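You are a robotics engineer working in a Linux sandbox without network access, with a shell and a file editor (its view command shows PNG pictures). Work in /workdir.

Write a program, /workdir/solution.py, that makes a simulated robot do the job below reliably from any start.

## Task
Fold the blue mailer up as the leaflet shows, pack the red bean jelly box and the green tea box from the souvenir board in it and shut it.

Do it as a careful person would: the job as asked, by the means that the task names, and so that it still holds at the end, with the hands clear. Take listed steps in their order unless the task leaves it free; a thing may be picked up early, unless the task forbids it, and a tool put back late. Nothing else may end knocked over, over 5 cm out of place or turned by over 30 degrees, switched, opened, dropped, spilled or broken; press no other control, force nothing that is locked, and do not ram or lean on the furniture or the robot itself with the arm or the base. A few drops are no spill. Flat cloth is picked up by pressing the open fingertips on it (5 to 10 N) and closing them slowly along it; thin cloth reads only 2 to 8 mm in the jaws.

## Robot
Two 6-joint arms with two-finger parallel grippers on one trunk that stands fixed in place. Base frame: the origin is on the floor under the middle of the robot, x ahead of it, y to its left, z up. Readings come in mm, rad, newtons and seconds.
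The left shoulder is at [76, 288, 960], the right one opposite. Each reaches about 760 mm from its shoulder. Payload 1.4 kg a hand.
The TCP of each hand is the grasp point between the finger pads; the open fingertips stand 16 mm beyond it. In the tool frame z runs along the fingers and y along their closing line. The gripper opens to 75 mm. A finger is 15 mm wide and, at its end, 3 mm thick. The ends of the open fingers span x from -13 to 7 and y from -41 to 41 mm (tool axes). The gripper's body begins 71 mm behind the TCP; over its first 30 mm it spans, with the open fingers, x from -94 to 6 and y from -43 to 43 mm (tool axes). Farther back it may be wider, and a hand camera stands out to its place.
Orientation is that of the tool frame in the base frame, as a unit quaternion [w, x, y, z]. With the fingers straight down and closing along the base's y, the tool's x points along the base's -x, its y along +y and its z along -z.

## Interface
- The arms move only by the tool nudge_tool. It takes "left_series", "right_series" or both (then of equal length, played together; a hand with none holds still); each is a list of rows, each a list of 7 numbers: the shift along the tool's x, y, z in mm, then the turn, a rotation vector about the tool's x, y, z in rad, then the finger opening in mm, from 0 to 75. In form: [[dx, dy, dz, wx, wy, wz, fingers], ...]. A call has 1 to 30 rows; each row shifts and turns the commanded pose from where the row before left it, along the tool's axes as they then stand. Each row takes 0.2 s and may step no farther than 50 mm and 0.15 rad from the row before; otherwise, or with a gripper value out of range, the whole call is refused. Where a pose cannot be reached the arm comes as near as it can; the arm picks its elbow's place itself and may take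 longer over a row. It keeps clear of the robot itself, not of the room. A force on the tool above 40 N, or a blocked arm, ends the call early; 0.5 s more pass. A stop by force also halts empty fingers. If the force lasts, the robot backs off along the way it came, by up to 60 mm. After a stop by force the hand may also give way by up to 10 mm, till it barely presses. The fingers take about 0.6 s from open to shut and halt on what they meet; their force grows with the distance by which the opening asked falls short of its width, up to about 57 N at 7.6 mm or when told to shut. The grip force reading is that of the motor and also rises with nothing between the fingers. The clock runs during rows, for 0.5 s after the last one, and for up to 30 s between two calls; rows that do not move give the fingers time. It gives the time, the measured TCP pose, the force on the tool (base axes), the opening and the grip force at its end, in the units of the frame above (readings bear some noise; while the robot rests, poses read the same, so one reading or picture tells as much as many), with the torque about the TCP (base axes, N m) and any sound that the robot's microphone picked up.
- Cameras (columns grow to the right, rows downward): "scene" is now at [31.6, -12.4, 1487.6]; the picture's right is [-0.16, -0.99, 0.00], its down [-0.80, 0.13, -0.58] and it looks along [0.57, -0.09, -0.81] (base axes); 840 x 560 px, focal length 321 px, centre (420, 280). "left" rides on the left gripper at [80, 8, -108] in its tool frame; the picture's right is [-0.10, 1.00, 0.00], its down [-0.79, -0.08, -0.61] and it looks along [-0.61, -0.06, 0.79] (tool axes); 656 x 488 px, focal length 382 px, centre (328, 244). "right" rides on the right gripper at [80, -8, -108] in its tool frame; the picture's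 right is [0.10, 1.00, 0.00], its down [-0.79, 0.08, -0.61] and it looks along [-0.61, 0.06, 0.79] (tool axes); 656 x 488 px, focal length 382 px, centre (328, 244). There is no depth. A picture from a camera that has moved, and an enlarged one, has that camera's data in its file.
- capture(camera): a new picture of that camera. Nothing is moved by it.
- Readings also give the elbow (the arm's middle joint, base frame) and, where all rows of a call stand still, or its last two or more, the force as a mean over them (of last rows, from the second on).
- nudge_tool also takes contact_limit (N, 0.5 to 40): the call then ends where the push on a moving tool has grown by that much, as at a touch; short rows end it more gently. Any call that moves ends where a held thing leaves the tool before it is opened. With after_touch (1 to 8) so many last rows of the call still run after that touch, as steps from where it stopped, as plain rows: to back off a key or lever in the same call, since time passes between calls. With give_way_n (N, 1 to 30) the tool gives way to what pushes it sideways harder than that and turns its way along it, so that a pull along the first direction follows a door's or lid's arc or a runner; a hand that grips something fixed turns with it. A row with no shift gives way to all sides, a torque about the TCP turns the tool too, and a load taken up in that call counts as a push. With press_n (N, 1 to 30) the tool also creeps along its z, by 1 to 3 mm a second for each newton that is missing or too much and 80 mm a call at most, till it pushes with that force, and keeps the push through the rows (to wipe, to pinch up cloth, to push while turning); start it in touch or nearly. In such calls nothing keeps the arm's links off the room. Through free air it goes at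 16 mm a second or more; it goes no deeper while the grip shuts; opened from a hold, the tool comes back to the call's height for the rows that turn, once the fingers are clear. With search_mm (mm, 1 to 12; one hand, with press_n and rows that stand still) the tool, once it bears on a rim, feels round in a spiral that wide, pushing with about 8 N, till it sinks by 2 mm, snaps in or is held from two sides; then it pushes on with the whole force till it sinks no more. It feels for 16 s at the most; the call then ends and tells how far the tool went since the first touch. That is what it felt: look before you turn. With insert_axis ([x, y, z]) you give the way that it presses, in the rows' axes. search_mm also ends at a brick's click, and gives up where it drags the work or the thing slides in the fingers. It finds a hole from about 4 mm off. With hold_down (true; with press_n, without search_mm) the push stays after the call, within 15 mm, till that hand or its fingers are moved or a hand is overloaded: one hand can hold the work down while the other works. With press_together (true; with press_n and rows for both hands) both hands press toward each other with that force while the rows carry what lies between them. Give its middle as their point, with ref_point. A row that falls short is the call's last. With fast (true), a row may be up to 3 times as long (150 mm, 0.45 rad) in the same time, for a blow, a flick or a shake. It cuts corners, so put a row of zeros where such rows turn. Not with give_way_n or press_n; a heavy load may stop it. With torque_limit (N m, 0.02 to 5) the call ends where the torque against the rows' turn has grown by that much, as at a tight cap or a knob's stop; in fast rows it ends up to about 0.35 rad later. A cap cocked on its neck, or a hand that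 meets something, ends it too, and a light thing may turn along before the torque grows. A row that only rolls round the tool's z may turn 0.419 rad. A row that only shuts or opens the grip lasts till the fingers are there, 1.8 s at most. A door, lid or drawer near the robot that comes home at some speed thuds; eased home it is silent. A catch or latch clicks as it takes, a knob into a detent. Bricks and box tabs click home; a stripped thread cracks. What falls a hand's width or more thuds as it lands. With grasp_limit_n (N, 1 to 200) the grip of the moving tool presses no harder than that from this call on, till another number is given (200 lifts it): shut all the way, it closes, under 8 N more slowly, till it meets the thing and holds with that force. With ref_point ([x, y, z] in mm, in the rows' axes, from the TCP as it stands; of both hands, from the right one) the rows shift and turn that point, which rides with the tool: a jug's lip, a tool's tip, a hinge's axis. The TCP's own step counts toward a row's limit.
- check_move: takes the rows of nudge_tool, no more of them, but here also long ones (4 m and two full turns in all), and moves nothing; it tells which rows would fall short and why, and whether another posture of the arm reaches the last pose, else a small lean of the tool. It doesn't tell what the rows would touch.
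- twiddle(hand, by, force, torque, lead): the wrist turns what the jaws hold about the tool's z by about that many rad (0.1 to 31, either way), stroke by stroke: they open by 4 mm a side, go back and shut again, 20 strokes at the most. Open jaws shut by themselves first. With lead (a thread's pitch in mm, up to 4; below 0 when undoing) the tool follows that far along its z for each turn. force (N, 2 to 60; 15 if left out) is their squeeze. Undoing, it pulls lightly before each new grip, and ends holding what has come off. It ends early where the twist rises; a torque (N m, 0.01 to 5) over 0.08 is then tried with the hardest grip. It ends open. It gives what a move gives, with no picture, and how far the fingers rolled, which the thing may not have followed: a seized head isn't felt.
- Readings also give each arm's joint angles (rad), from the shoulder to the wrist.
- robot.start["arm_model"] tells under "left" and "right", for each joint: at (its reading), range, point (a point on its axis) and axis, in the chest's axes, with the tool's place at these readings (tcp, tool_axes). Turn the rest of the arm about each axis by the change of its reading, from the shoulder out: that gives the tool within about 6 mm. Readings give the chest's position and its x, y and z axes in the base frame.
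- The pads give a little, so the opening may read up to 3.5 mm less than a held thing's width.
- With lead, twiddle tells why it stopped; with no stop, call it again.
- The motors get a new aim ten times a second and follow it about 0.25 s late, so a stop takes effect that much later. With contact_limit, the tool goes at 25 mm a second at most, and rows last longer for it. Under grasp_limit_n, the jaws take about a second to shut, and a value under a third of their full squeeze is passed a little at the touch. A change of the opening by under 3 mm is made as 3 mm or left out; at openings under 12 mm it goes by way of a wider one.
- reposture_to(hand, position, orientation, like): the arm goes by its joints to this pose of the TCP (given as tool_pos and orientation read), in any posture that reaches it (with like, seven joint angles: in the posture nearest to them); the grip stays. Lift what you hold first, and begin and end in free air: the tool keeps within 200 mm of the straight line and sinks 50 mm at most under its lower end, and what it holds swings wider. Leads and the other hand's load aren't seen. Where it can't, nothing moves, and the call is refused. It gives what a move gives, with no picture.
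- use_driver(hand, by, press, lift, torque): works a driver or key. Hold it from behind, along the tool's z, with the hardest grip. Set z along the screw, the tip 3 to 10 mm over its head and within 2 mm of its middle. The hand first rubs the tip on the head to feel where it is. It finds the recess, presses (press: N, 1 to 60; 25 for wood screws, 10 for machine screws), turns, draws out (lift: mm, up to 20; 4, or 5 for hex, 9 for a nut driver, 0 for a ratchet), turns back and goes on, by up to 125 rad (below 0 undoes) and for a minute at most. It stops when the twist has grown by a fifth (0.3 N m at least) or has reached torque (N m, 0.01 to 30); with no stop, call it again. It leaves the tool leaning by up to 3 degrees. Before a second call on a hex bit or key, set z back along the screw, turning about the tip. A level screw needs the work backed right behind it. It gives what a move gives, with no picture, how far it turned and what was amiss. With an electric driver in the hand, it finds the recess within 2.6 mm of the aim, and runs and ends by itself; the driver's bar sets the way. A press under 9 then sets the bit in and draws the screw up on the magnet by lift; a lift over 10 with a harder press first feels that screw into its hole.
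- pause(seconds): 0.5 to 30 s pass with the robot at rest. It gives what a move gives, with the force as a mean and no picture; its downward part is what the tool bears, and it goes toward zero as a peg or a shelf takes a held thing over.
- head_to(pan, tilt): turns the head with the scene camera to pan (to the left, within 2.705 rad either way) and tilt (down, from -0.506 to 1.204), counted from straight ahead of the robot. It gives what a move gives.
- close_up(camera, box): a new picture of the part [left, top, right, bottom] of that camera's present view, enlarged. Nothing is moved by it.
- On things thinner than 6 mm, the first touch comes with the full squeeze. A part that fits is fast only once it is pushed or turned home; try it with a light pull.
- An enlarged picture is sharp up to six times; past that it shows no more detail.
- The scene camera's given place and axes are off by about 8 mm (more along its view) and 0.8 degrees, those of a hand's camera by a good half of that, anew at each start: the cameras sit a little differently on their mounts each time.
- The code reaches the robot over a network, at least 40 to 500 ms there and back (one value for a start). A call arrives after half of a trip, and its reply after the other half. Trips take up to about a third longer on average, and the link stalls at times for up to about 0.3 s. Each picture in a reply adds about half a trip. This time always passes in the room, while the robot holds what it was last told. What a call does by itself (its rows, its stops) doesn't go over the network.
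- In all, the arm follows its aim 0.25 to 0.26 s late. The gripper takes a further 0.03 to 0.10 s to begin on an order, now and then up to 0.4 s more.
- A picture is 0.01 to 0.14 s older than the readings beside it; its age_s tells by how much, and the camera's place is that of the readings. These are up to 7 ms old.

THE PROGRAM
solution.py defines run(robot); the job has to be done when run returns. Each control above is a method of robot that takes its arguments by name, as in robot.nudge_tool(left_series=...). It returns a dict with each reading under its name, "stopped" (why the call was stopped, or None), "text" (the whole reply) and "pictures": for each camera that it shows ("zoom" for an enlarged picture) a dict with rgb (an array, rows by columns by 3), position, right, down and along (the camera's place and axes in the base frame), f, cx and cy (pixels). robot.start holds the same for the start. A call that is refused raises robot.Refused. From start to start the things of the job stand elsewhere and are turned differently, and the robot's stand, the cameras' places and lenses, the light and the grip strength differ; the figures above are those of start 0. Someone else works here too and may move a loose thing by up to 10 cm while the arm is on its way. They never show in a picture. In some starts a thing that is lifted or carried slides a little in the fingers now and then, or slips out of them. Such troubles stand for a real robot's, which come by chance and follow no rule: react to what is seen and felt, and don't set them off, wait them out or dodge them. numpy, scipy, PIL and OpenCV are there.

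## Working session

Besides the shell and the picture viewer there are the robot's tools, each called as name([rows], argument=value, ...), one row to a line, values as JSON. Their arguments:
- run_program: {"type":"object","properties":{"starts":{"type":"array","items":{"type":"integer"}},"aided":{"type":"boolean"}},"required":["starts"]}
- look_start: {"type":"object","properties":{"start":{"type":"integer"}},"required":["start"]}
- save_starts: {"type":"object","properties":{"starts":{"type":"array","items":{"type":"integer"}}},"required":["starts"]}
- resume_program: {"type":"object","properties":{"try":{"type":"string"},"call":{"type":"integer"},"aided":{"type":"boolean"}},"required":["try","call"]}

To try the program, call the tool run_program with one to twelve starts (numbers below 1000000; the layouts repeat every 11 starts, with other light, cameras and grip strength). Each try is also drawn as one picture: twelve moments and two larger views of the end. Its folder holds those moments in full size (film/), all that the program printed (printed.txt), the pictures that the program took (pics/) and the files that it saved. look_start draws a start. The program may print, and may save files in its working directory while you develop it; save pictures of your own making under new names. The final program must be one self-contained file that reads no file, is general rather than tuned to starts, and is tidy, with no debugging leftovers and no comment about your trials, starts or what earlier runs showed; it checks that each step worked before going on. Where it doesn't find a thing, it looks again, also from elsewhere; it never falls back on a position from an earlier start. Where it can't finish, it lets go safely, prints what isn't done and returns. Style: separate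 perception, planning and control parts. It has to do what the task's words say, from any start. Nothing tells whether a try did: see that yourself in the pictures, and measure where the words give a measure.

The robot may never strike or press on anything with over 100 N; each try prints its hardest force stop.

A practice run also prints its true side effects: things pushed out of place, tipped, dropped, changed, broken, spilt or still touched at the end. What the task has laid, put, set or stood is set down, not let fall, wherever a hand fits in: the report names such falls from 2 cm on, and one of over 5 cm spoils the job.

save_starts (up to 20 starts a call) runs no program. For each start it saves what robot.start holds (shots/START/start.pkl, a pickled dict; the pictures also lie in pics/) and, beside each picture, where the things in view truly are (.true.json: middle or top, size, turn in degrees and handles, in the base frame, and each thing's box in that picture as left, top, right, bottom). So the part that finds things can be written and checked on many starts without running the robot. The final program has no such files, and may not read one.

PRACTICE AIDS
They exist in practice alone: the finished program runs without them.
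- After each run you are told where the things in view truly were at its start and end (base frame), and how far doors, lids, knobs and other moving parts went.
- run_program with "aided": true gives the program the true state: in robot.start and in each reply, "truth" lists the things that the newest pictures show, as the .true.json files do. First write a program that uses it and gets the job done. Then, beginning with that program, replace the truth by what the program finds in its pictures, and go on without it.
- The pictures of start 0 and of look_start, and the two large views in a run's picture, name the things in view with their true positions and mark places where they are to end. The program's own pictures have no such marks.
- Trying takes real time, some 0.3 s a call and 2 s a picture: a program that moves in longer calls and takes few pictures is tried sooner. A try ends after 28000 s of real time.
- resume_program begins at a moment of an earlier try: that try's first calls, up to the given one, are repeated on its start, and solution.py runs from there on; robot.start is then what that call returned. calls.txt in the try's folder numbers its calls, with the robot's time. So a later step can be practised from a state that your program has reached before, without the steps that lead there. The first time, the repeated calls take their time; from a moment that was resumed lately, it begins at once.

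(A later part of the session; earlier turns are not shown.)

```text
truly, at the start (base frame, mm): blue mailer middle [426.0, 267.0, 747.0], turned -61.0 degrees; red bean jelly box middle [577.0, -98.0, 762.0], turned 8.0 degrees; blue mailer inside top [430.0, 269.0, 748.0], turned -61.0 degrees; green tea box middle [564.0, -5.0, 761.0], turned 8.0 degrees; blue mailer front wall middle [349.0, 224.0, 747.0], turned to 0.0 degrees (shut 90.0, open 0.0); blue mailer left front ear middle [294.0, 325.0, 747.0], turned to -0.0 degrees (shut 90.0, open 0.0); blue mailer left outer wall middle [365.0, 377.0, 747.0], turned to -0.0 degrees (shut 90.0, open 0.0); blue mailer right front ear middle [406.0, 124.0, 747.0], turned to -0.0 degrees (shut 90.0, open 0.0); blue mailer left wall top middle [347.0, 409.0, 747.0], turned to 0.0 degrees (shut 90.0, open 0.0); blue mailer right outer wall middle [488.0, 157.0, 747.0], turned to -0.0 degrees (shut 90.0, open 0.0); blue mailer left inner wall middle [330.0, 439.0, 747.0], turned to 0.0 degrees (shut 90.0, open 0.0); blue mailer back wall middle [504.0, 311.0, 747.0], turned to -0.0 degrees (shut 90.0, open 0.0); blue mailer left back ear middle [447.0, 411.0, 747.0], turned to 0.0 degrees (shut 90.0, open 0.0); blue mailer right wall top middle [505.0, 126.0, 747.0], turned to 0.0 degrees (shut 90.0, open 0.0); blue mailer right back ear middle [559.0, 210.0, 747.0], turned to 0.0 degrees (shut 90.0, open 0.0); blue mailer right inner wall middle [523.0, 95.0, 747.0], turned to 0.0 degrees (shut 90.0, open 0.0)
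truly, at the end (base frame, mm): blue mailer middle [393.0, 185.0, 747.0], turned -71.0 degrees; green tea box middle [389.0, 211.0, 758.0], turned 16.0 degrees; blue mailer left wall top middle [364.0, 270.0, 812.0], turned to 85.0 degrees (shut 90.0, open 0.0); blue mailer left outer wall middle [363.0, 273.0, 780.0], turned to 89.6 degrees (shut 90.0, open 0.0); blue mailer left front ear middle [334.0, 260.0, 778.0], turned to 89.5 degrees (shut 90.0, open 0.0); blue mailer left inner wall middle [365.0, 267.0, 781.0], turned to 94.4 degrees (shut 90.0, open 0.0); blue mailer left lid wing middle [369.0, 259.0, 786.0], turned to 98.8 degrees (shut 90.0, open 0.0); blue mailer lid middle [394.0, 185.0, 810.0], turned to 91.3 degrees (shut 90.0, open 0.0); blue mailer front wall middle [340.0, 166.0, 779.0], turned to 89.3 degrees (shut 90.0, open 0.0); blue mailer tuck flap middle [342.0, 167.0, 778.0], turned to 88.3 degrees (shut 90.0, open 0.0); blue mailer back wall middle [446.0, 203.0, 780.0], turned to 91.1 degrees (shut 90.0, open 0.0); blue mailer right wall top middle [423.0, 100.0, 812.0], turned to 85.6 degrees (shut 90.0, open 0.0); blue mailer right lid wing middle [420.0, 111.0, 786.0], turned to 97.6 degrees (shut 90.0, open 0.0)
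truly, parts that move: blue mailer front wall turns from 90 (shut) to 0 (open) degrees: 0 at the start, 0 to 139.5 on the way, 89.3 at the end; blue mailer left front ear turns from 90 (shut) to 0 (open) degrees: -0 at the start, -6.7 to 154.4 on the way, 89.5 at the end; blue mailer left outer wall turns from 90 (shut) to 0 (open) degrees: -0 at the start, -0.2 to 90.4 on the way, 89.6 at the end; blue mailer right front ear turns from 90 (shut) to 0 (open) degrees: -0 at the start, -6.7 to 152.1 on the way, 89.5 at the end; blue mailer left wall top turns from 90 (shut) to 0 (open) degrees: 0 at the start, -0.3 to 98 on the way, 85 at the end; blue mailer right outer wall turns from 90 (shut) to 0 (open) degrees: -0 at the start, -0.1 to 90.4 on the way, 89.6 at the end; blue mailer left inner wall turns from 90 (shut) to 0 (open) degrees: 0 at the start, 0 to 108.4 on the way, 94.4 at the end; blue mailer back wall turns from 90 (shut) to 0 (open) degrees: -0 at the start, -0.1 to 150.5 on the way, 91.1 at the end
Trying to fold in the ear bearR: a move ended early: stopped in row 3 (right hand): the force on the tool passed its limit at 40 N (the readings are from after the stop); the commanded pose is now the measured one
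The mailer is folded up, packed and shut.

start 4004: the program ran to its end; ended at 1238 s after 599 calls; force stops 0; side effects: parcel flap is still touched; parcel left inner is still touched; picture: runs/097_start4004/film.png
truly, at the start (base frame, mm): blue mailer middle [442.0, 122.0, 744.0], turned -74.0 degrees; red bean jelly box middle [491.0, -261.0, 760.0], turned -116.0 degrees; blue mailer inside top [446.0, 123.0, 746.0], turned -74.0 degrees; green tea box middle [579.0, -303.0, 759.0], turned -116.0 degrees; blue mailer front wall middle [357.0, 97.0, 744.0], turned to 0.0 degrees (shut 90.0, open 0.0); blue mailer left front ear middle [326.0, 208.0, 744.0], turned to -0.0 degrees (shut 90.0, open 0.0); blue mailer left outer wall middle [407.0, 243.0, 744.0], turned to -0.0 degrees (shut 90.0, open 0.0); blue mailer right front ear middle [390.0, -13.0, 744.0], turned to -0.0 degrees (shut 90.0, open 0.0); blue mailer left wall top middle [397.0, 277.0, 744.0], turned to 0.0 degrees (shut 90.0, open 0.0); blue mailer left inner wall middle [387.0, 311.0, 744.0], turned to 0.0 degrees (shut 90.0, open 0.0); blue mailer right outer wall middle [477.0, 1.0, 744.0], turned to -0.0 degrees (shut 90.0, open 0.0); blue mailer back wall middle [528.0, 147.0, 744.0], turned to -0.0 degrees (shut 90.0, open 0.0); blue mailer left back ear middle [494.0, 257.0, 744.0], turned to 0.0 degrees (shut 90.0, open 0.0); blue mailer right wall top middle [487.0, -33.0, 744.0], turned to 0.0 degrees (shut 90.0, open 0.0); blue mailer right back ear middle [558.0, 36.0, 744.0], turned to 0.0 degrees (shut 90.0, open 0.0); blue mailer right inner wall middle [497.0, -67.0, 744.0], turned to 0.0 degrees (shut 90.0, open 0.0)
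truly, at the end (base frame, mm): blue mailer middle [107.0, 190.0, 198.0], turned 52.0 degrees; red bean jelly box middle [491.0, -261.0, 760.0], turned -116.0 degrees; green tea box middle [579.0, -303.0, 759.0], turned -116.0 degrees; souvenir board middle [537.0, -283.0, 748.0], turned -116.0 degrees
truly, parts that move: blue mailer front wall turns from 90 (shut) to 0 (open) degrees: 0 at the start, 0 to 140.1 on the way, 83 at the end; blue mailer left front ear turns from 90 (shut) to 0 (open) degrees: -0 at the start, -7.6 to 153 on the way, 89.9 at the end; blue mailer left outer wall turns from 90 (shut) to 0 (open) degrees: -0 at the start, -0 to 90.5 on the way, 90.4 at the end; blue mailer right front ear turns from 90 (shut) to 0 (open) degrees: -0 at the start, -7.6 to 153.4 on the way, 8.4 at the end; blue mailer left wall top turns from 90 (shut) to 0 (open) degrees: 0 at the start, 0 to 66.7 on the way, 58.5 at the end; blue mailer left inner wall turns from 90 (shut) to 0 (open) degrees: 0 at the start, 0 to 125.2 on the way, 121 at the end; blue mailer right outer wall turns from 90 (shut) to 0 (open) degrees: -0 at the start, -0.7 to 3.5 on the way, -0.7 at the end; blue mailer back wall turns from 90 (shut) to 0 (open) degrees: -0 at the start, -0 to 154.5 on the way, 90.8 at the end
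Trying to roll the side wall L: the left hand is held up
Gave up (the mailer was lost from sight): the mailer is not folded up, the red bean jelly box is not packed, the green tea box is not packed, the lid is not shut.

start 4005: the program ran to its end; ended at 1386 s after 746 calls; force stops 1, the hardest at 40 N; side effects: none; picture: runs/097_start4005/film.png
truly, at the start (base frame, mm): blue mailer middle [415.0, 178.0, 748.0], turned -67.0 degrees; red bean jelly box middle [588.0, -74.0, 762.0], turned -170.0 degrees; blue mailer inside top [418.0, 179.0, 749.0], turned -67.0 degrees; green tea box middle [604.0, -161.0, 762.0], turned -170.0 degrees; blue mailer front wall middle [333.0, 143.0, 748.0], turned to 0.0 degrees (shut 90.0, open 0.0); blue mailer left outer wall middle [365.0, 293.0, 748.0], turned to -0.0 degrees (shut 90.0, open 0.0); blue mailer left front ear middle [289.0, 249.0, 748.0], turned to -0.0 degrees (shut 90.0, open 0.0); blue mailer left wall top middle [351.0, 326.0, 748.0], turned to 0.0 degrees (shut 90.0, open 0.0); blue mailer back wall middle [497.0, 213.0, 748.0], turned to -0.0 degrees (shut 90.0, open 0.0); blue mailer left back ear middle [450.0, 318.0, 748.0], turned to 0.0 degrees (shut 90.0, open 0.0); blue mailer left inner wall middle [337.0, 359.0, 748.0], turned to 0.0 degrees (shut 90.0, open 0.0); blue mailer right front ear middle [380.0, 37.0, 748.0], turned to -0.0 degrees (shut 90.0, open 0.0); blue mailer right outer wall middle [465.0, 62.0, 748.0], turned to -0.0 degrees (shut 90.0, open 0.0); blue mailer right back ear middle [541.0, 107.0, 748.0], turned to 0.0 degrees (shut 90.0, open 0.0); blue mailer lid middle [577.0, 248.0, 748.0], turned to -0.0 degrees (shut 90.0, open 0.0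); blue mailer left lid wing middle [535.0, 345.0, 748.0], turned to 0.0 degrees (shut 90.0, open 0.0)
truly, at the end (base frame, mm): blue mailer middle [419.0, 116.0, 748.0], turned -91.0 degrees; blue mailer inside top [423.0, 116.0, 749.0], turned -91.0 degrees; blue mailer left wall top middle [421.0, 206.0, 813.0], turned to 85.1 degrees (shut 90.0, open 0.0); blue mailer left outer wall middle [421.0, 210.0, 781.0], turned to 89.6 degrees (shut 90.0, open 0.0); blue mailer left inner wall middle [421.0, 202.0, 782.0], turned to 94.2 degrees (shut 90.0, open 0.0); blue mailer left lid wing middle [422.0, 194.0, 787.0], turned to 99.2 degrees (shut 90.0, open 0.0); blue mailer front wall middle [362.0, 117.0, 780.0], turned to 89.4 degrees (shut 90.0, open 0.0); blue mailer tuck flap middle [365.0, 117.0, 779.0], turned to 88.2 degrees (shut 90.0, open 0.0); blue mailer lid middle [419.0, 116.0, 811.0], turned to 91.4 degrees (shut 90.0, open 0.0)
truly, parts that move: blue mailer front wall turns from 90 (shut) to 0 (open) degrees: 0 at the start, 0 to 139.3 on the way, 89.4 at the end; blue mailer left outer wall turns from 90 (shut) to 0 (open) degrees: -0 at the start, -0 to 90.4 on the way, 89.6 at the end; blue mailer left front ear turns from 90 (shut) to 0 (open) degrees: -0 at the start, -6.6 to 151.5 on the way, 89.5 at the end; blue mailer left wall top turns from 90 (shut) to 0 (open) degrees: 0 at the start, -0.2 to 97.9 on the way, 85.1 at the end; blue mailer back wall turns from 90 (shut) to 0 (open) degrees: -0 at the start, -0 to 148.3 on the way, 91 at the end; blue mailer left back ear turns from 90 (shut) to 0 (open) degrees: 0 at the start, -27.9 to 149.4 on the way, 89.5 at the end; blue mailer left inner wall turns from 90 (shut) to 0 (open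) degrees: 0 at the start, 0 to 108.4 on the way, 94.2 at the end; blue mailer right front ear turns from 90 (shut) to 0 (open) degrees: -0 at the start, -6.6 to 150.5 on the way, 89.5 at the end
Trying to pack the red bean jelly box: a move ended early: stopped in row 1 (right hand): the force on the tool passed its limit at 40 N (the readings are from after the stop); the commanded pose is now the measured one
The mailer is folded up, packed and shut.

start 4006: the program ran to its end; ended at 1521 s after 768 calls; force stops 0; side effects: none; picture: runs/097_start4006/film.png
truly, at the start (base frame, mm): blue mailer middle [422.0, 282.0, 746.0], turned -55.0 degrees; red bean jelly box middle [566.0, -69.0, 761.0], turned 166.0 degrees; blue mailer inside top [426.0, 284.0, 748.0], turned -55.0 degrees; green tea box middle [542.0, -168.0, 762.0], turned 166.0 degrees; blue mailer front wall middle [350.0, 231.0, 746.0], turned to 0.0 degrees (shut 90.0, open 0.0); blue mailer left front ear middle [284.0, 326.0, 746.0], turned to -0.0 degrees (shut 90.0, open 0.0); blue mailer right front ear middle [417.0, 138.0, 746.0], turned to -0.0 degrees (shut 90.0, open 0.0); blue mailer left outer wall middle [350.0, 385.0, 746.0], turned to -0.0 degrees (shut 90.0, open 0.0); blue mailer right outer wall middle [495.0, 179.0, 746.0], turned to -0.0 degrees (shut 90.0, open 0.0); blue mailer left wall top middle [329.0, 414.0, 746.0], turned to 0.0 degrees (shut 90.0, open 0.0); blue mailer back wall middle [495.0, 333.0, 746.0], turned to -0.0 degrees (shut 90.0, open 0.0); blue mailer right wall top middle [515.0, 150.0, 746.0], turned to 0.0 degrees (shut 90.0, open 0.0); blue mailer left inner wall middle [309.0, 443.0, 746.0], turned to 0.0 degrees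 (shut 90.0, open 0.0); blue mailer left back ear middle [428.0, 427.0, 746.0], turned to 0.0 degrees (shut 90.0, open 0.0); blue mailer right back ear middle [560.0, 238.0, 746.0], turned to 0.0 degrees (shut 90.0, open 0.0); blue mailer right inner wall middle [536.0, 121.0, 746.0], turned to 0.0 degrees (shut 90.0, open 0.0)
truly, at the end (base frame, mm): blue mailer middle [381.0, 169.0, 746.0], turned -91.0 degrees; red bean jelly box middle [386.0, 139.0, 757.0], turned 179.0 degrees; green tea box middle [392.0, 198.0, 759.0], turned 178.0 degrees; blue mailer left wall top middle [383.0, 259.0, 812.0], turned to 84.8 degrees (shut 90.0, open 0.0); blue mailer left front ear middle [352.0, 259.0, 778.0], turned to 89.5 degrees (shut 90.0, open 0.0); blue mailer left outer wall middle [383.0, 262.0, 779.0], turned to 89.6 degrees (shut 90.0, open 0.0); blue mailer left inner wall middle [383.0, 255.0, 780.0], turned to 94.6 degrees (shut 90.0, open 0.0); blue mailer left lid wing middle [384.0, 248.0, 785.0], turned to 94.8 degrees (shut 90.0, open 0.0); blue mailer lid middle [382.0, 168.0, 809.0], turned to 91.4 degrees (shut 90.0, open 0.0); blue mailer front wall middle [325.0, 170.0, 779.0], turned to 89.4 degrees (shut 90.0, open 0.0); blue mailer tuck flap middle [328.0, 170.0, 778.0], turned to 88.2 degrees (shut 90.0, open 0.0); blue mailer back wall middle [437.0, 167.0, 779.0], turned to 91.0 degrees (shut 90.0, open 0.0)
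truly, parts that move: blue mailer front wall turns from 90 (shut) to 0 (open) degrees: 0 at the start, 0 to 137.8 on the way, 89.4 at the end; blue mailer left front ear turns from 90 (shut) to 0 (open) degrees: -0 at the start, -4.1 to 151.4 on the way, 89.5 at the end; blue mailer right front ear turns from 90 (shut) to 0 (open) degrees: -0 at the start, -4.1 to 150.9 on the way, 89.5 at the end; blue mailer left outer wall turns from 90 (shut) to 0 (open) degrees: -0 at the start, -0 to 90.4 on the way, 89.6 at the end; blue mailer right outer wall turns from 90 (shut) to 0 (open) degrees: -0 at the start, -0.1 to 90.4 on the way, 89.6 at the end; blue mailer left wall top turns from 90 (shut) to 0 (open) degrees: 0 at the start, 0 to 98.3 on the way, 84.8 at the end; blue mailer back wall turns from 90 (shut) to 0 (open) degrees: -0 at the start, -0 to 151.2 on the way, 91 at the end; blue mailer right wall top turns from 90 (shut) to 0 (open) degrees: 0 at the start, -0.3 to 98.7 on the way, 82.1 at the end
Trying to pack the green tea box: the box is not in the fingers as it should be
Trying to pack the green tea box: the box is not in the fingers as it should be
The mailer is folded up, packed and shut.

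start 4007: the program ran to its end; ended at 1510 s after 716 calls; force stops 0; side effects: none; picture: runs/097_start4007/film.png
truly, at the start (base frame, mm): blue mailer middle [460.0, 40.0, 743.0], turned -128.0 degrees; red bean jelly box middle [440.0, -352.0, 758.0], turned -147.0 degrees; blue mailer inside top [463.0, 37.0, 744.0], turned -128.0 degrees; green tea box middle [492.0, -430.0, 757.0], turned -147.0 degrees; blue mailer left front ear middle [462.0, 184.0, 743.0], turned to -0.0 degrees (shut 90.0, open 0.0); blue mailer front wall middle [390.0, 94.0, 743.0], turned to 0.0 degrees (shut 90.0, open 0.0); souvenir board middle [467.0, -393.0, 746.0], turned -147.0 degrees; blue mailer left inner wall middle [582.0, 195.0, 743.0], turned to 0.0 degrees (shut 90.0, open 0.0); blue mailer left wall top middle [560.0, 167.0, 743.0], turned to 0.0 degrees (shut 90.0, open 0.0); blue mailer left outer wall middle [538.0, 139.0, 743.0], turned to -0.0 degrees (shut 90.0, open 0.0)
truly, at the end (base frame, mm): blue mailer middle [410.0, 113.0, 769.0], turned -102.0 degrees; red bean jelly box middle [440.0, -352.0, 758.0], turned -147.0 degrees; green tea box middle [492.0, -430.0, 757.0], turned -147.0 degrees; souvenir board middle [467.0, -393.0, 746.0], turned -147.0 degrees; blue mailer left wall top middle [463.0, 239.0, 817.0], turned to 30.3 degrees (shut 90.0, open 0.0); blue mailer left front ear middle [413.0, 204.0, 817.0], turned to 90.0 degrees (shut 90.0, open 0.0); blue mailer left inner wall middle [465.0, 210.0, 833.0], turned to 71.3 degrees (shut 90.0, open 0.0); blue mailer left outer wall middle [446.0, 221.0, 791.0], turned to 51.2 degrees (shut 90.0, open 0.0); blue mailer front wall middle [371.0, 121.0,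 826.0], turned to 80.2 degrees (shut 90.0, open 0.0); blue mailer left back ear middle [508.0, 185.0, 768.0], turned to 85.5 degrees (shut 90.0, open 0.0)
truly, parts that move: blue mailer left front ear turns from 90 (shut) to 0 (open) degrees: -0 at the start, -16.8 to 152.9 on the way, 90 at the end; blue mailer front wall turns from 90 (shut) to 0 (open) degrees: 0 at the start, 0 to 144 on the way, 80.2 at the end; blue mailer left inner wall turns from 90 (shut) to 0 (open) degrees: 0 at the start, 0 to 124.3 on the way, 71.3 at the end; blue mailer left wall top turns from 90 (shut) to 0 (open) degrees: 0 at the start, 0 to 61.9 on the way, 30.3 at the end; blue mailer left outer wall turns from 90 (shut) to 0 (open) degrees: -0 at the start, -0 to 90.4 on the way, 51.2 at the end; blue mailer right front ear turns from 90 (shut) to 0 (open) degrees: -0 at the start, -16.8 to 150.5 on the way, 86 at the end; blue mailer left back ear turns from 90 (shut) to 0 (open) degrees: 0 at the start, -51.6 to 144.4 on the way, 85.5 at the end; blue mailer back wall turns from 90 (shut) to 0 (open) degrees: -0 at the start, -0 to 154.1 on the way, 28.4 at the end
Trying to roll the side wall L: the left hand is held up
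Trying to bend back the lid's wingL: no way was found
Trying to roll the side wall L: no way was found
Trying to roll the side wall L: no way was found
Trying to roll the side wall L: the flap is not between the fingers
Gave up (the mailer was lost from sight): the mailer is not folded up, the red bean jelly box is not packed, the green tea box is not packed, the lid is not shut.

start 4008: the program ran to its end; ended at 1438 s after 708 calls; force stops 0; side effects: none; picture: runs/097_start4008/film.png
truly, at the start (base frame, mm): blue mailer middle [455.0, -51.0, 736.0], turned -117.0 degrees; red bean jelly box middle [440.0, -319.0, 751.0], turned -151.0 degrees; blue mailer inside top [458.0, -53.0, 738.0], turned -117.0 degrees; green tea box middle [486.0, -404.0, 750.0], turned -151.0 degrees; souvenir board middle [464.0, -364.0, 740.0], turned -151.0 degrees; blue mailer right inner wall middle [365.0, -226.0, 736.0], turned to 0.0 degrees (shut 90.0, open 0.0); blue mailer right wall top middle [381.0, -195.0, 736.0], turned to 0.0 degrees (shut 90.0, open 0.0); blue mailer right outer wall middle [397.0, -163.0, 736.0], turned to -0.0 degrees (shut 90.0, open 0.0); blue mailer right back ear middle [480.0, -193.0, 736.0], turned to 0.0 degrees (shut 90.0, open 0.0); blue mailer right lid wing middle [564.0, -226.0, 736.0], turned to 0.0 degrees (shut 90.0, open 0.0); blue mailer right front ear middle [324.0, -113.0, 736.0], turned to -0.0 degrees (shut 90.0, open 0.0); blue mailer back wall middle [534.0, -92.0, 736.0], turned to -0.0 degrees (shut 90.0, open 0.0); blue mailer lid middle [612.0, -131.0, 736.0], turned to -0.0 degrees (shut 90.0, open 0.0); blue mailer left front ear middle [429.0, 91.0, 736.0], turned to -0.0 degrees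 (shut 90.0, open 0.0); blue mailer front wall middle [376.0, -11.0, 736.0], turned to 0.0 degrees (shut 90.0, open 0.0); blue mailer tuck flap middle [686.0, -170.0, 736.0], turned to -0.0 degrees (shut 90.0, open 0.0)
truly, at the end (base frame, mm): blue mailer middle [443.0, 115.0, 736.0], turned -63.0 degrees; souvenir board middle [465.0, -365.0, 740.0], turned -151.0 degrees; blue mailer left wall top middle [402.0, 195.0, 801.0], turned to 87.1 degrees (shut 90.0, open 0.0); blue mailer left outer wall middle [400.0, 198.0, 769.0], turned to 89.6 degrees (shut 90.0, open 0.0); blue mailer left back ear middle [429.0, 209.0, 767.0], turned to 89.5 degrees (shut 90.0, open 0.0); blue mailer left inner wall middle [403.0, 192.0, 769.0], turned to 92.3 degrees (shut 90.0, open 0.0); blue mailer left lid wing middle [406.0, 189.0, 775.0], turned to 89.1 degrees (shut 90.0, open 0.0); blue mailer left front ear middle [373.0, 181.0, 768.0], turned to 89.5 degrees (shut 90.0, open 0.0); blue mailer lid middle [443.0, 115.0, 799.0], turned to 91.4 degrees (shut 90.0, open 0.0)
truly, parts that move: blue mailer right inner wall turns from 90 (shut) to 0 (open) degrees: 0 at the start, 0 to 106.9 on the way, 93.2 at the end; blue mailer right wall top turns from 90 (shut) to 0 (open) degrees: 0 at the start, -0.2 to 99.1 on the way, 86.1 at the end; blue mailer right outer wall turns from 90 (shut) to 0 (open) degrees: -0 at the start, -0.1 to 90.4 on the way, 89.6 at the end; blue mailer right back ear turns from 90 (shut) to 0 (open) degrees: 0 at the start, -24.4 to 149.5 on the way, 89.5 at the end; blue mailer right lid wing turns from 90 (shut) to 0 (open) degrees: 0 at the start, 0 to 165.7 on the way, 98.5 at the end; blue mailer right front ear turns from 90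 (shut) to 0 (open) degrees: -0 at the start, -9.3 to 153.6 on the way, 89.5 at the end; blue mailer back wall turns from 90 (shut) to 0 (open) degrees: -0 at the start, -0 to 146.6 on the way, 91.1 at the end; blue mailer lid turns from 90 (shut) to 0 (open) degrees: -0 at the start, -37.8 to 91.4 on the way, 91.4 at the end
The mailer is folded up, packed and shut.

start 4009: the program ran to its end; ended at 1610 s after 741 calls; force stops 1, the hardest at 40 N; side effects: none; picture: runs/097_start4009/film.png
truly, at the start (base frame, mm): blue mailer middle [441.0, 222.0, 742.0], turned -67.0 degrees; red bean jelly box middle [571.0, -101.0, 756.0], turned -116.0 degrees; blue mailer inside top [444.0, 224.0, 744.0], turned -67.0 degrees; green tea box middle [663.0, -146.0, 756.0], turned -116.0 degrees; blue mailer front wall middle [359.0, 187.0, 742.0], turned to 0.0 degrees (shut 90.0, open 0.0); blue mailer left front ear middle [315.0, 293.0, 742.0], turned to -0.0 degrees (shut 90.0, open 0.0); blue mailer right front ear middle [406.0, 82.0, 742.0], turned to -0.0 degrees (shut 90.0, open 0.0); blue mailer left outer wall middle [391.0, 338.0, 742.0], turned to -0.0 degrees (shut 90.0, open 0.0); blue mailer right outer wall middle [491.0, 107.0, 742.0], turned to -0.0 degrees (shut 90.0, open 0.0); blue mailer left wall top middle [376.0, 371.0, 742.0], turned to 0.0 degrees (shut 90.0, open 0.0); blue mailer right wall top middle [505.0, 74.0, 742.0], turned to 0.0 degrees (shut 90.0, open 0.0); blue mailer left inner wall middle [362.0, 403.0, 742.0], turned to 0.0 degrees (shut 90.0, open 0.0); blue mailer back wall middle [523.0, 258.0, 742.0], turned to -0.0 degrees (shut 90.0, open 0.0); blue mailer left back ear middle [475.0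, 363.0, 742.0], turned to 0.0 degrees (shut 90.0, open 0.0); blue mailer right inner wall middle [519.0, 41.0, 742.0], turned to 0.0 degrees (shut 90.0, open 0.0); blue mailer right back ear middle [567.0, 151.0, 742.0], turned to 0.0 degrees (shut 90.0, open 0.0)
truly, at the end (base frame, mm): blue mailer middle [408.0, 92.0, 742.0], turned -96.0 degrees; blue mailer inside top [412.0, 92.0, 744.0], turned -96.0 degrees; blue mailer left wall top middle [417.0, 182.0, 807.0], turned to 85.5 degrees (shut 90.0, open 0.0); blue mailer left front ear middle [386.0, 185.0, 774.0], turned to 89.5 degrees (shut 90.0, open 0.0); blue mailer left outer wall middle [418.0, 185.0, 775.0], turned to 89.6 degrees (shut 90.0, open 0.0); blue mailer left inner wall middle [417.0, 178.0, 776.0], turned to 93.9 degrees (shut 90.0, open 0.0); blue mailer left lid wing middle [417.0, 171.0, 781.0], turned to 97.1 degrees (shut 90.0, open 0.0); blue mailer left back ear middle [448.0, 178.0, 773.0], turned to 89.5 degrees (shut 90.0, open 0.0); blue mailer front wall middle [351.0, 98.0, 774.0], turned to 89.2 degrees (shut 90.0, open 0.0); blue mailer tuck flap middle [354.0, 98.0, 773.0], turned to 88.3 degrees (shut 90.0, open 0.0); blue mailer lid middle [408.0, 92.0, 805.0], turned to 91.3 degrees (shut 90.0, open 0.0)
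truly, parts that move: blue mailer front wall turns from 90 (shut) to 0 (open) degrees: 0 at the start, 0 to 138.5 on the way, 89.2 at the end; blue mailer left front ear turns from 90 (shut) to 0 (open) degrees: -0 at the start, -5.3 to 153 on the way, 89.5 at the end; blue mailer right front ear turns from 90 (shut) to 0 (open) degrees: -0 at the start, -5.3 to 149.3 on the way, 89.5 at the end; blue mailer left outer wall turns from 90 (shut) to 0 (open) degrees: -0 at the start, -0 to 90.4 on the way, 89.6 at the end; blue mailer right outer wall turns from 90 (shut) to 0 (open) degrees: -0 at the start, -0 to 90.4 on the way, 89.6 at the end; blue mailer left wall top turns from 90 (shut) to 0 (open) degrees: 0 at the start, 0 to 98.3 on the way, 85.5 at the end; blue mailer right wall top turns from 90 (shut) to 0 (open) degrees: 0 at the start, -0.2 to 99 on the way, 86.2 at the end; blue mailer left inner wall turns from 90 (shut) to 0 (open) degrees: 0 at the start, 0 to 98.5 on the way, 93.9 at the end
The mailer is folded up, packed and shut.

start 4010: the program ran to its end; ended at 1463 s after 767 calls; force stops 0; side effects: none; picture: runs/097_start4010/film.png
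truly, at the start (base frame, mm): blue mailer middle [471.0, 228.0, 750.0], turned 52.0 degrees; red bean jelly box middle [443.0, -78.0, 765.0], turned -144.0 degrees; blue mailer inside top [468.0, 231.0, 751.0], turned 52.0 degrees; green tea box middle [496.0, -149.0, 764.0], turned -144.0 degrees; blue mailer left lid wing middle [267.0, 254.0, 750.0], turned to 0.0 degrees (shut 90.0, open 0.0); blue mailer left back ear middle [331.0, 192.0, 750.0], turned to 0.0 degrees (shut 90.0, open 0.0); blue mailer lid middle [333.0, 338.0, 750.0], turned to -0.0 degrees (shut 90.0, open 0.0); blue mailer back wall middle [401.0, 284.0, 750.0], turned to -0.0 degrees (shut 90.0, open 0.0); blue mailer tuck flap middle [267.0, 389.0, 750.0], turned to -0.0 degrees (shut 90.0, open 0.0); blue mailer left outer wall middle [393.0, 129.0, 750.0], turned to -0.0 degrees (shut 90.0, open 0.0); blue mailer left wall top middle [371.0, 101.0, 750.0], turned to 0.0 degrees (shut 90.0, open 0.0); blue mailer left inner wall middle [349.0, 74.0, 750.0], turned to 0.0 degrees (shut 90.0, open 0.0); blue mailer right lid wing middle [398.0, 421.0, 750.0], turned to 0.0 degrees (shut 90.0, open 0.0); blue mailer right back ear middle [474.0, 373.0, 750.0], turned to 0.0 degrees (shut 90.0, open 0.0); blue mailer left front ear middle [469.0, 84.0, 750.0], turned to -0.0 degrees (shut 90.0, open 0.0); blue mailer front wall middle [541.0, 174.0, 750.0], turned to 0.0 degrees (shut 90.0, open 0.0)
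truly, at the end (base frame, mm): blue mailer middle [417.0, 122.0, 750.0], turned -63.0 degrees; red bean jelly box middle [439.0, 104.0, 762.0], turned -160.0 degrees; green tea box middle [411.0, 152.0, 761.0], turned -150.0 degrees; blue mailer left wall top middle [376.0, 202.0, 815.0], turned to 89.9 degrees (shut 90.0, open 0.0); blue mailer left outer wall middle [374.0, 205.0, 783.0], turned to 89.6 degrees (shut 90.0, open 0.0); blue mailer left inner wall middle [378.0, 198.0, 783.0], turned to 89.5 degrees (shut 90.0, open 0.0); blue mailer left front ear middle [348.0, 187.0, 781.0], turned to 89.5 degrees (shut 90.0, open 0.0); blue mailer left lid wing middle [383.0, 190.0, 789.0], turned to 102.4 degrees (shut 90.0, open 0.0); blue mailer lid middle [418.0, 122.0, 813.0], turned to 91.4 degrees (shut 90.0, open 0.0); blue mailer back wall middle [467.0, 147.0, 783.0], turned to 91.0 degrees (shut 90.0, open 0.0); blue mailer tuck flap middle [369.0, 97.0, 781.0], turned to 88.2 degrees (shut 90.0, open 0.0); blue mailer front wall middle [367.0, 95.0, 782.0], turned to 89.4 degrees (shut 90.0, open 0.0)
truly, parts that move: blue mailer left lid wing turns from 90 (shut) to 0 (open) degrees: 0 at the start, 0 to 172 on the way, 102.4 at the end; blue mailer left back ear turns from 90 (shut) to 0 (open) degrees: 0 at the start, -35.2 to 144.2 on the way, 89.5 at the end; blue mailer lid turns from 90 (shut) to 0 (open) degrees: -0 at the start, -38.8 to 91.4 on the way, 91.4 at the end; blue mailer back wall turns from 90 (shut) to 0 (open) degrees: -0 at the start, -0 to 149.9 on the way, 91 at the end; blue mailer tuck flap turns from 90 (shut) to 0 (open) degrees: -0 at the start, -9.1 to 115 on the way, 88.2 at the end; blue mailer left outer wall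 turns from 90 (shut) to 0 (open) degrees: -0 at the start, -0 to 90.4 on the way, 89.6 at the end; blue mailer left wall top turns from 90 (shut) to 0 (open) degrees: 0 at the start, 0 to 98.3 on the way, 89.9 at the end; blue mailer left inner wall turns from 90 (shut) to 0 (open) degrees: 0 at the start, 0 to 108.6 on the way, 89.5 at the end
The mailer is folded up, packed and shut.

start 4011: the program ran to its end; ended at 1477 s after 791 calls; force stops 0; side effects: none; picture: runs/097_start4011/film.png
truly, at the start (base frame, mm): blue mailer middle [492.0, 359.0, 741.0], turned -77.0 degrees; red bean jelly box middle [403.0, -84.0, 757.0], turned -112.0 degrees; blue mailer inside top [496.0, 360.0, 743.0], turned -77.0 degrees; green tea box middle [490.0, -119.0, 756.0], turned -112.0 degrees; blue mailer left front ear middle [380.0, 451.0, 741.0], turned to -0.0 degrees (shut 90.0, open 0.0); blue mailer left inner wall middle [446.0, 551.0, 741.0], turned to 0.0 degrees (shut 90.0, open 0.0); souvenir board middle [449.0, -102.0, 745.0], turned -112.0 degrees; blue mailer left wall top middle [454.0, 517.0, 741.0], turned to 0.0 degrees (shut 90.0, open 0.0); blue mailer left outer wall middle [463.0, 482.0, 741.0], turned to -0.0 degrees (shut 90.0, open 0.0); blue mailer front wall middle [405.0, 339.0, 741.0], turned to 0.0 degrees (shut 90.0, open 0.0)
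truly, at the end (base frame, mm): blue mailer middle [415.0, 174.0, 741.0], turned -89.0 degrees; blue mailer inside top [419.0, 174.0, 743.0], turned -89.0 degrees; blue mailer left wall top middle [414.0, 264.0, 807.0], turned to 83.3 degrees (shut 90.0, open 0.0); blue mailer left front ear middle [382.0, 264.0, 773.0], turned to 89.5 degrees (shut 90.0, open 0.0); blue mailer left outer wall middle [414.0, 268.0, 774.0], turned to 89.6 degrees (shut 90.0, open 0.0); blue mailer left inner wall middle [414.0, 261.0, 775.0], turned to 96.1 degrees (shut 90.0, open 0.0); blue mailer left lid wing middle [415.0, 254.0, 780.0], turned to 94.6 degrees (shut 90.0, open 0.0); blue mailer left back ear middle [445.0, 265.0, 772.0], turned to 89.5 degrees (shut 90.0, open 0.0); blue mailer lid middle [416.0, 174.0, 804.0], turned to 91.4 degrees (shut 90.0, open 0.0); blue mailer front wall middle [359.0, 173.0, 774.0], turned to 89.4 degrees (shut 90.0, open 0.0); blue mailer tuck flap middle [362.0, 173.0, 773.0], turned to 88.2 degrees (shut 90.0, open 0.0); blue mailer back wall middle [471.0, 175.0, 774.0], turned to 91.0 degrees (shut 90.0, open 0.0)
truly, parts that move: blue mailer left front ear turns from 90 (shut) to 0 (open) degrees: -0 at the start, -9.3 to 153.8 on the way, 89.5 at the end; blue mailer left inner wall turns from 90 (shut) to 0 (open) degrees: 0 at the start, -0.1 to 107.4 on the way, 96.1 at the end; blue mailer left wall top turns from 90 (shut) to 0 (open) degrees: 0 at the start, -0.1 to 98 on the way, 83.3 at the end; blue mailer left outer wall turns from 90 (shut) to 0 (open) degrees: -0 at the start, -4.7 to 90.4 on the way, 89.6 at the end; blue mailer front wall turns from 90 (shut) to 0 (open) degrees: 0 at the start, -0.2 to 140 on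 the way, 89.4 at the end; blue mailer left back ear turns from 90 (shut) to 0 (open) degrees: 0 at the start, -36.3 to 141.3 on the way, 89.5 at the end; blue mailer right front ear turns from 90 (shut) to 0 (open) degrees: -0 at the start, -7.5 to 148.5 on the way, 89.5 at the end; blue mailer back wall turns from 90 (shut) to 0 (open) degrees: -0 at the start, -0 to 150.1 on the way, 91 at the end
The mailer is folded up, packed and shut.
```

```bash
cd /workdir; for s in 4004 4007; do ls runs/097_start$s/pics | grep png | tail -60 | tr '\n' ' '; echo; ls runs/097_start$s/film; done; cat dev/mont.py dev/e44.py; grep -n "close_up" runs/097_start4004/calls.txt | awk '{printf "%s:%s ",$1,$2}'; echo;  grep -n "close_up" runs/097_start4007/calls.txt | awk '{printf "%s:%s ",$1,$2}'
```

```text
071_zoom.png 072_scene.png 073_zoom.png 074_zoom.png 075_zoom.png 076_zoom.png 077_scene.png 078_zoom.png 098_scene.png 099_zoom.png 119_scene.png 120_zoom.png 140_scene.png 141_zoom.png 154_scene.png 155_zoom.png 188_scene.png 189_zoom.png 215_scene.png 216_zoom.png 244_scene.png 245_zoom.png 258_scene.png 259_zoom.png 289_scene.png 290_zoom.png 325_scene.png 326_zoom.png 359_scene.png 360_zoom.png 388_scene.png 389_zoom.png 420_scene.png 421_zoom.png 444_scene.png 445_zoom.png 482_scene.png 483_zoom.png 497_scene.png 498_zoom.png 521_scene.png 522_zoom.png 577_scene.png 578_zoom.png 579_zoom.png 580_zoom.png 599_scene.png 600_zoom.png 601_zoom.png 602_zoom.png 618_scene.png 619_zoom.png 622_scene.png 623_zoom.png 626_scene.png 627_zoom.png 630_scene.png 631_zoom.png 634_scene.png 635_zoom.png 
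00_0s.png
01_53s.png
02_123s.png
03_191s.png
04_294s.png
05_528s.png
06_613s.png
07_805s.png
08_928s.png
09_1070s.png
10_1216s.png
11_1238s.png
486_scene.png 487_zoom.png 498_scene.png 499_zoom.png 525_scene.png 526_zoom.png 577_scene.png 578_zoom.png 607_scene.png 608_zoom.png 622_scene.png 623_zoom.png 648_scene.png 649_zoom.png 650_zoom.png 651_zoom.png 654_scene.png 655_zoom.png 656_zoom.png 657_zoom.png 660_scene.png 661_zoom.png 662_zoom.png 663_zoom.png 674_scene.png 675_zoom.png 676_zoom.png 677_zoom.png 680_scene.png 681_zoom.png 682_zoom.png 683_zoom.png 694_scene.png 695_zoom.png 696_zoom.png 697_zoom.png 706_scene.png 707_zoom.png 708_zoom.png 709_zoom.png 727_scene.png 728_zoom.png 729_zoom.png 730_zoom.png 733_scene.png 734_zoom.png 735_zoom.png 736_zoom.png 739_scene.png 740_zoom.png 741_zoom.png 742_zoom.png 745_scene.png 746_zoom.png 747_zoom.png 748_zoom.png 751_scene.png 752_zoom.png 753_zoom.png 754_zoom.png 
00_0s.png
01_97s.png
02_193s.png
03_352s.png
04_569s.png
05_724s.png
06_960s.png
07_1161s.png
08_1288s.png
09_1377s.png
10_1465s.png
11_1510s.png
import sys, numpy as np, glob
from PIL import Image, ImageDraw
def mont(files,out,cols=2,w=840):
    ims=[]
    for f in files:
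        im=Image.open(f).convert('RGB'); im.thumbnail((w,int(w*0.7))) if im.width>w or im.height>w*0.7 else None
        t=Image.new('RGB',(w,int(w*0.68))); t.paste(im,(0,0)); ImageDraw.Draw(t).text((3,3),f.split('/')[-1],fill=(255,255,0)); ims.append(np.array(t))
    while len(ims)%cols: ims.append(ims[0]*0)
    Image.fromarray(np.vstack([np.hstack(ims[i:i+cols]) for i in range(0,len(ims),cols)])).save(out)
if __name__=='__main__':
    mont(sys.argv[3:],'/workdir/tmp/m.png',int(sys.argv[1]),int(sys.argv[2]))
TRIES=5
DEV['marks']=False
4:4:6.2 5:5:6.6 54:54:103.9 57:57:105.0 58:58:105.3 60:60:106.1 61:61:106.5 62:62:106.8 63:63:107.2 65:65:107.9 82:82:145.3 100:100:181.2 119:119:212.4 131:131:251.7 161:161:324.4 186:186:378.5 213:213:442.0 226:226:475.4 255:255:539.5 289:289:613.6 322:322:678.0 350:350:737.6 381:381:804.9 404:404:866.7 441:441:928.2 456:456:960.7 479:479:1016.4 534:534:1101.9 535:535:1106.0 536:536:1110.1 556:556:1153.5 557:557:1156.5 558:558:1159.7 575:575:1196.6 579:579:1203.3 583:583:1209.8 587:587:1216.8 591:591:1224.0 
4:4:5.5 5:5:5.9 49:49:99.1 52:52:100.3 53:53:100.7 55:55:101.5 56:56:101.9 58:58:102.6 75:75:135.2 93:93:174.3 112:112:205.7 128:128:248.3 154:154:316.5 179:179:369.9 204:204:430.7 221:221:468.3 255:255:540.3 288:288:612.7 327:327:684.0 352:352:739.1 378:378:800.0 403:403:864.1 444:444:929.6 456:456:960.0 482:482:1017.1 533:533:1100.1 562:562:1161.5 577:577:1194.7 603:603:1255.3 604:604:1259.5 605:605:1263.8 609:609:1271.6 610:610:1276.1 611:611:1280.3 615:615:1288.4 616:616:1292.7 617:617:1296.8 629:629:1340.8 630:630:1343.7 631:631:1346.6 635:635:1353.2 636:636:1356.3 637:637:1359.3 649:649:1377.5 650:650:1380.7 651:651:1384.4 661:661:1398.7 662:662:1401.9 663:663:1405.1 682:682:1440.6 683:683:1443.6 684:684:1446.5 688:688:1452.9 689:689:1456.0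 690:690:1458.8 694:694:1465.3 695:695:1468.1 696:696:1471.3 700:700:1478.1 701:701:1481.1 702:702:1484.2 706:706:1491.3 707:707:1494.3 708:708:1497.1 
```

View /workdir/runs/097_start4004/film.png

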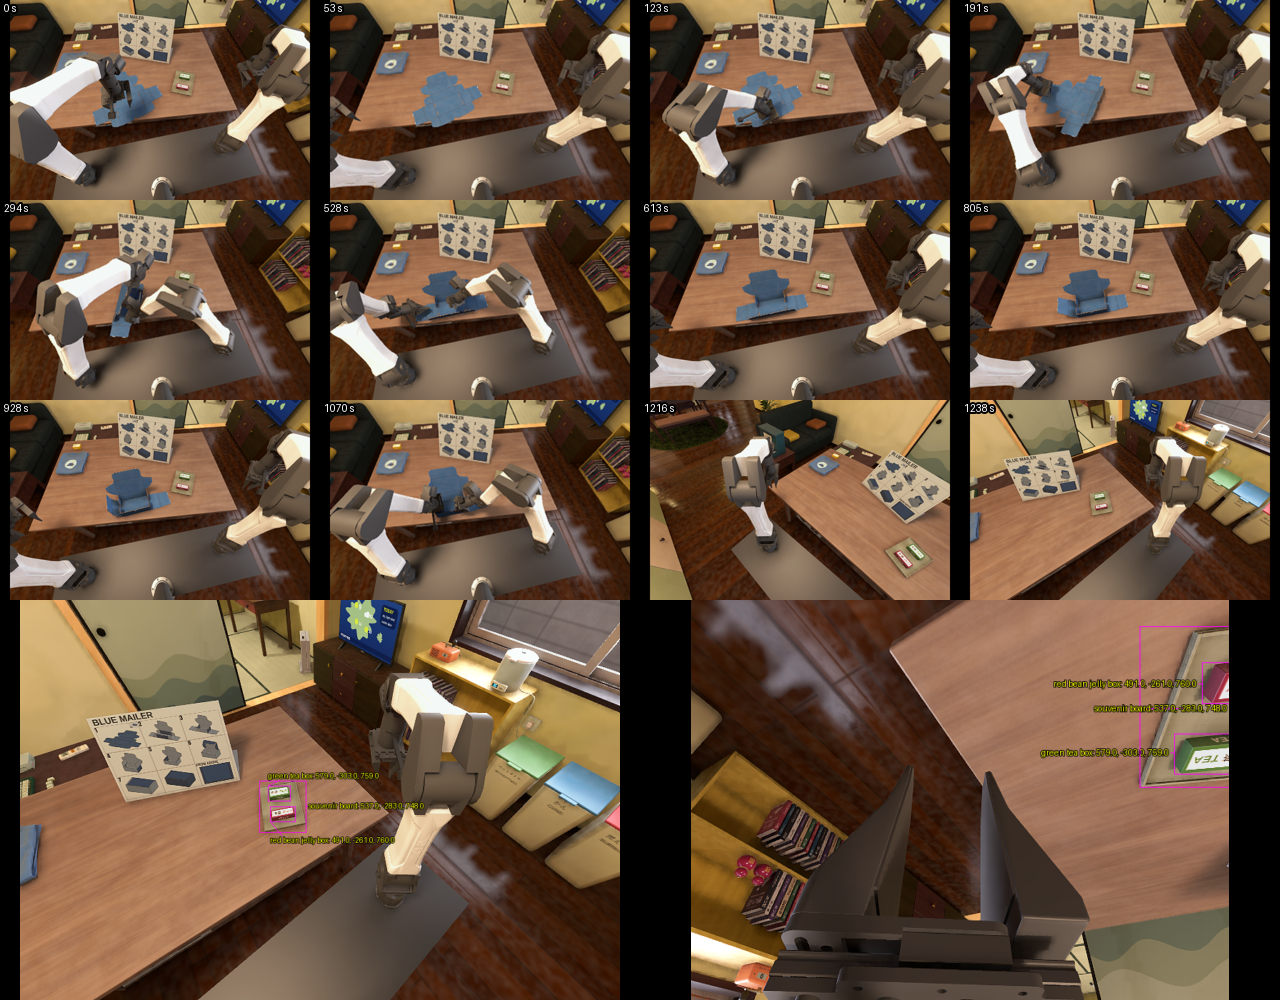

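```bash
cd /workdir && a=runs/097_start4004/pics; b=runs/097_start4007/pics; ls $b | grep zoom.png | tr '\n' ' ' | cut -c1-420; python dev/mont.py 4 420 $a/245_zoom.png $a/421_zoom.png $a/445_zoom.png $a/483_zoom.png $a/498_zoom.png $a/522_zoom.png $a/578_zoom.png $a/600_zoom.png $(ls $b/4[0-9][0-9]_zoom.png | tail -4) $b/526_zoom.png $b/578_zoom.png $b/608_zoom.png $b/649_zoom.png
```

```text
004_zoom.png 005_zoom.png 060_zoom.png 063_zoom.png 064_zoom.png 066_zoom.png 067_zoom.png 069_zoom.png 090_zoom.png 112_zoom.png 134_zoom.png 152_zoom.png 182_zoom.png 209_zoom.png 236_zoom.png 254_zoom.png 290_zoom.png 325_zoom.png 366_zoom.png 392_zoom.png 419_zoom.png 445_zoom.png 487_zoom.png 499_zoom.png 526_zoom.png 578_zoom.png 608_zoom.png 623_zoom.png 649_zoom.png 650_zoom.png 651_zoom.png 655_zoom.png 656_
```

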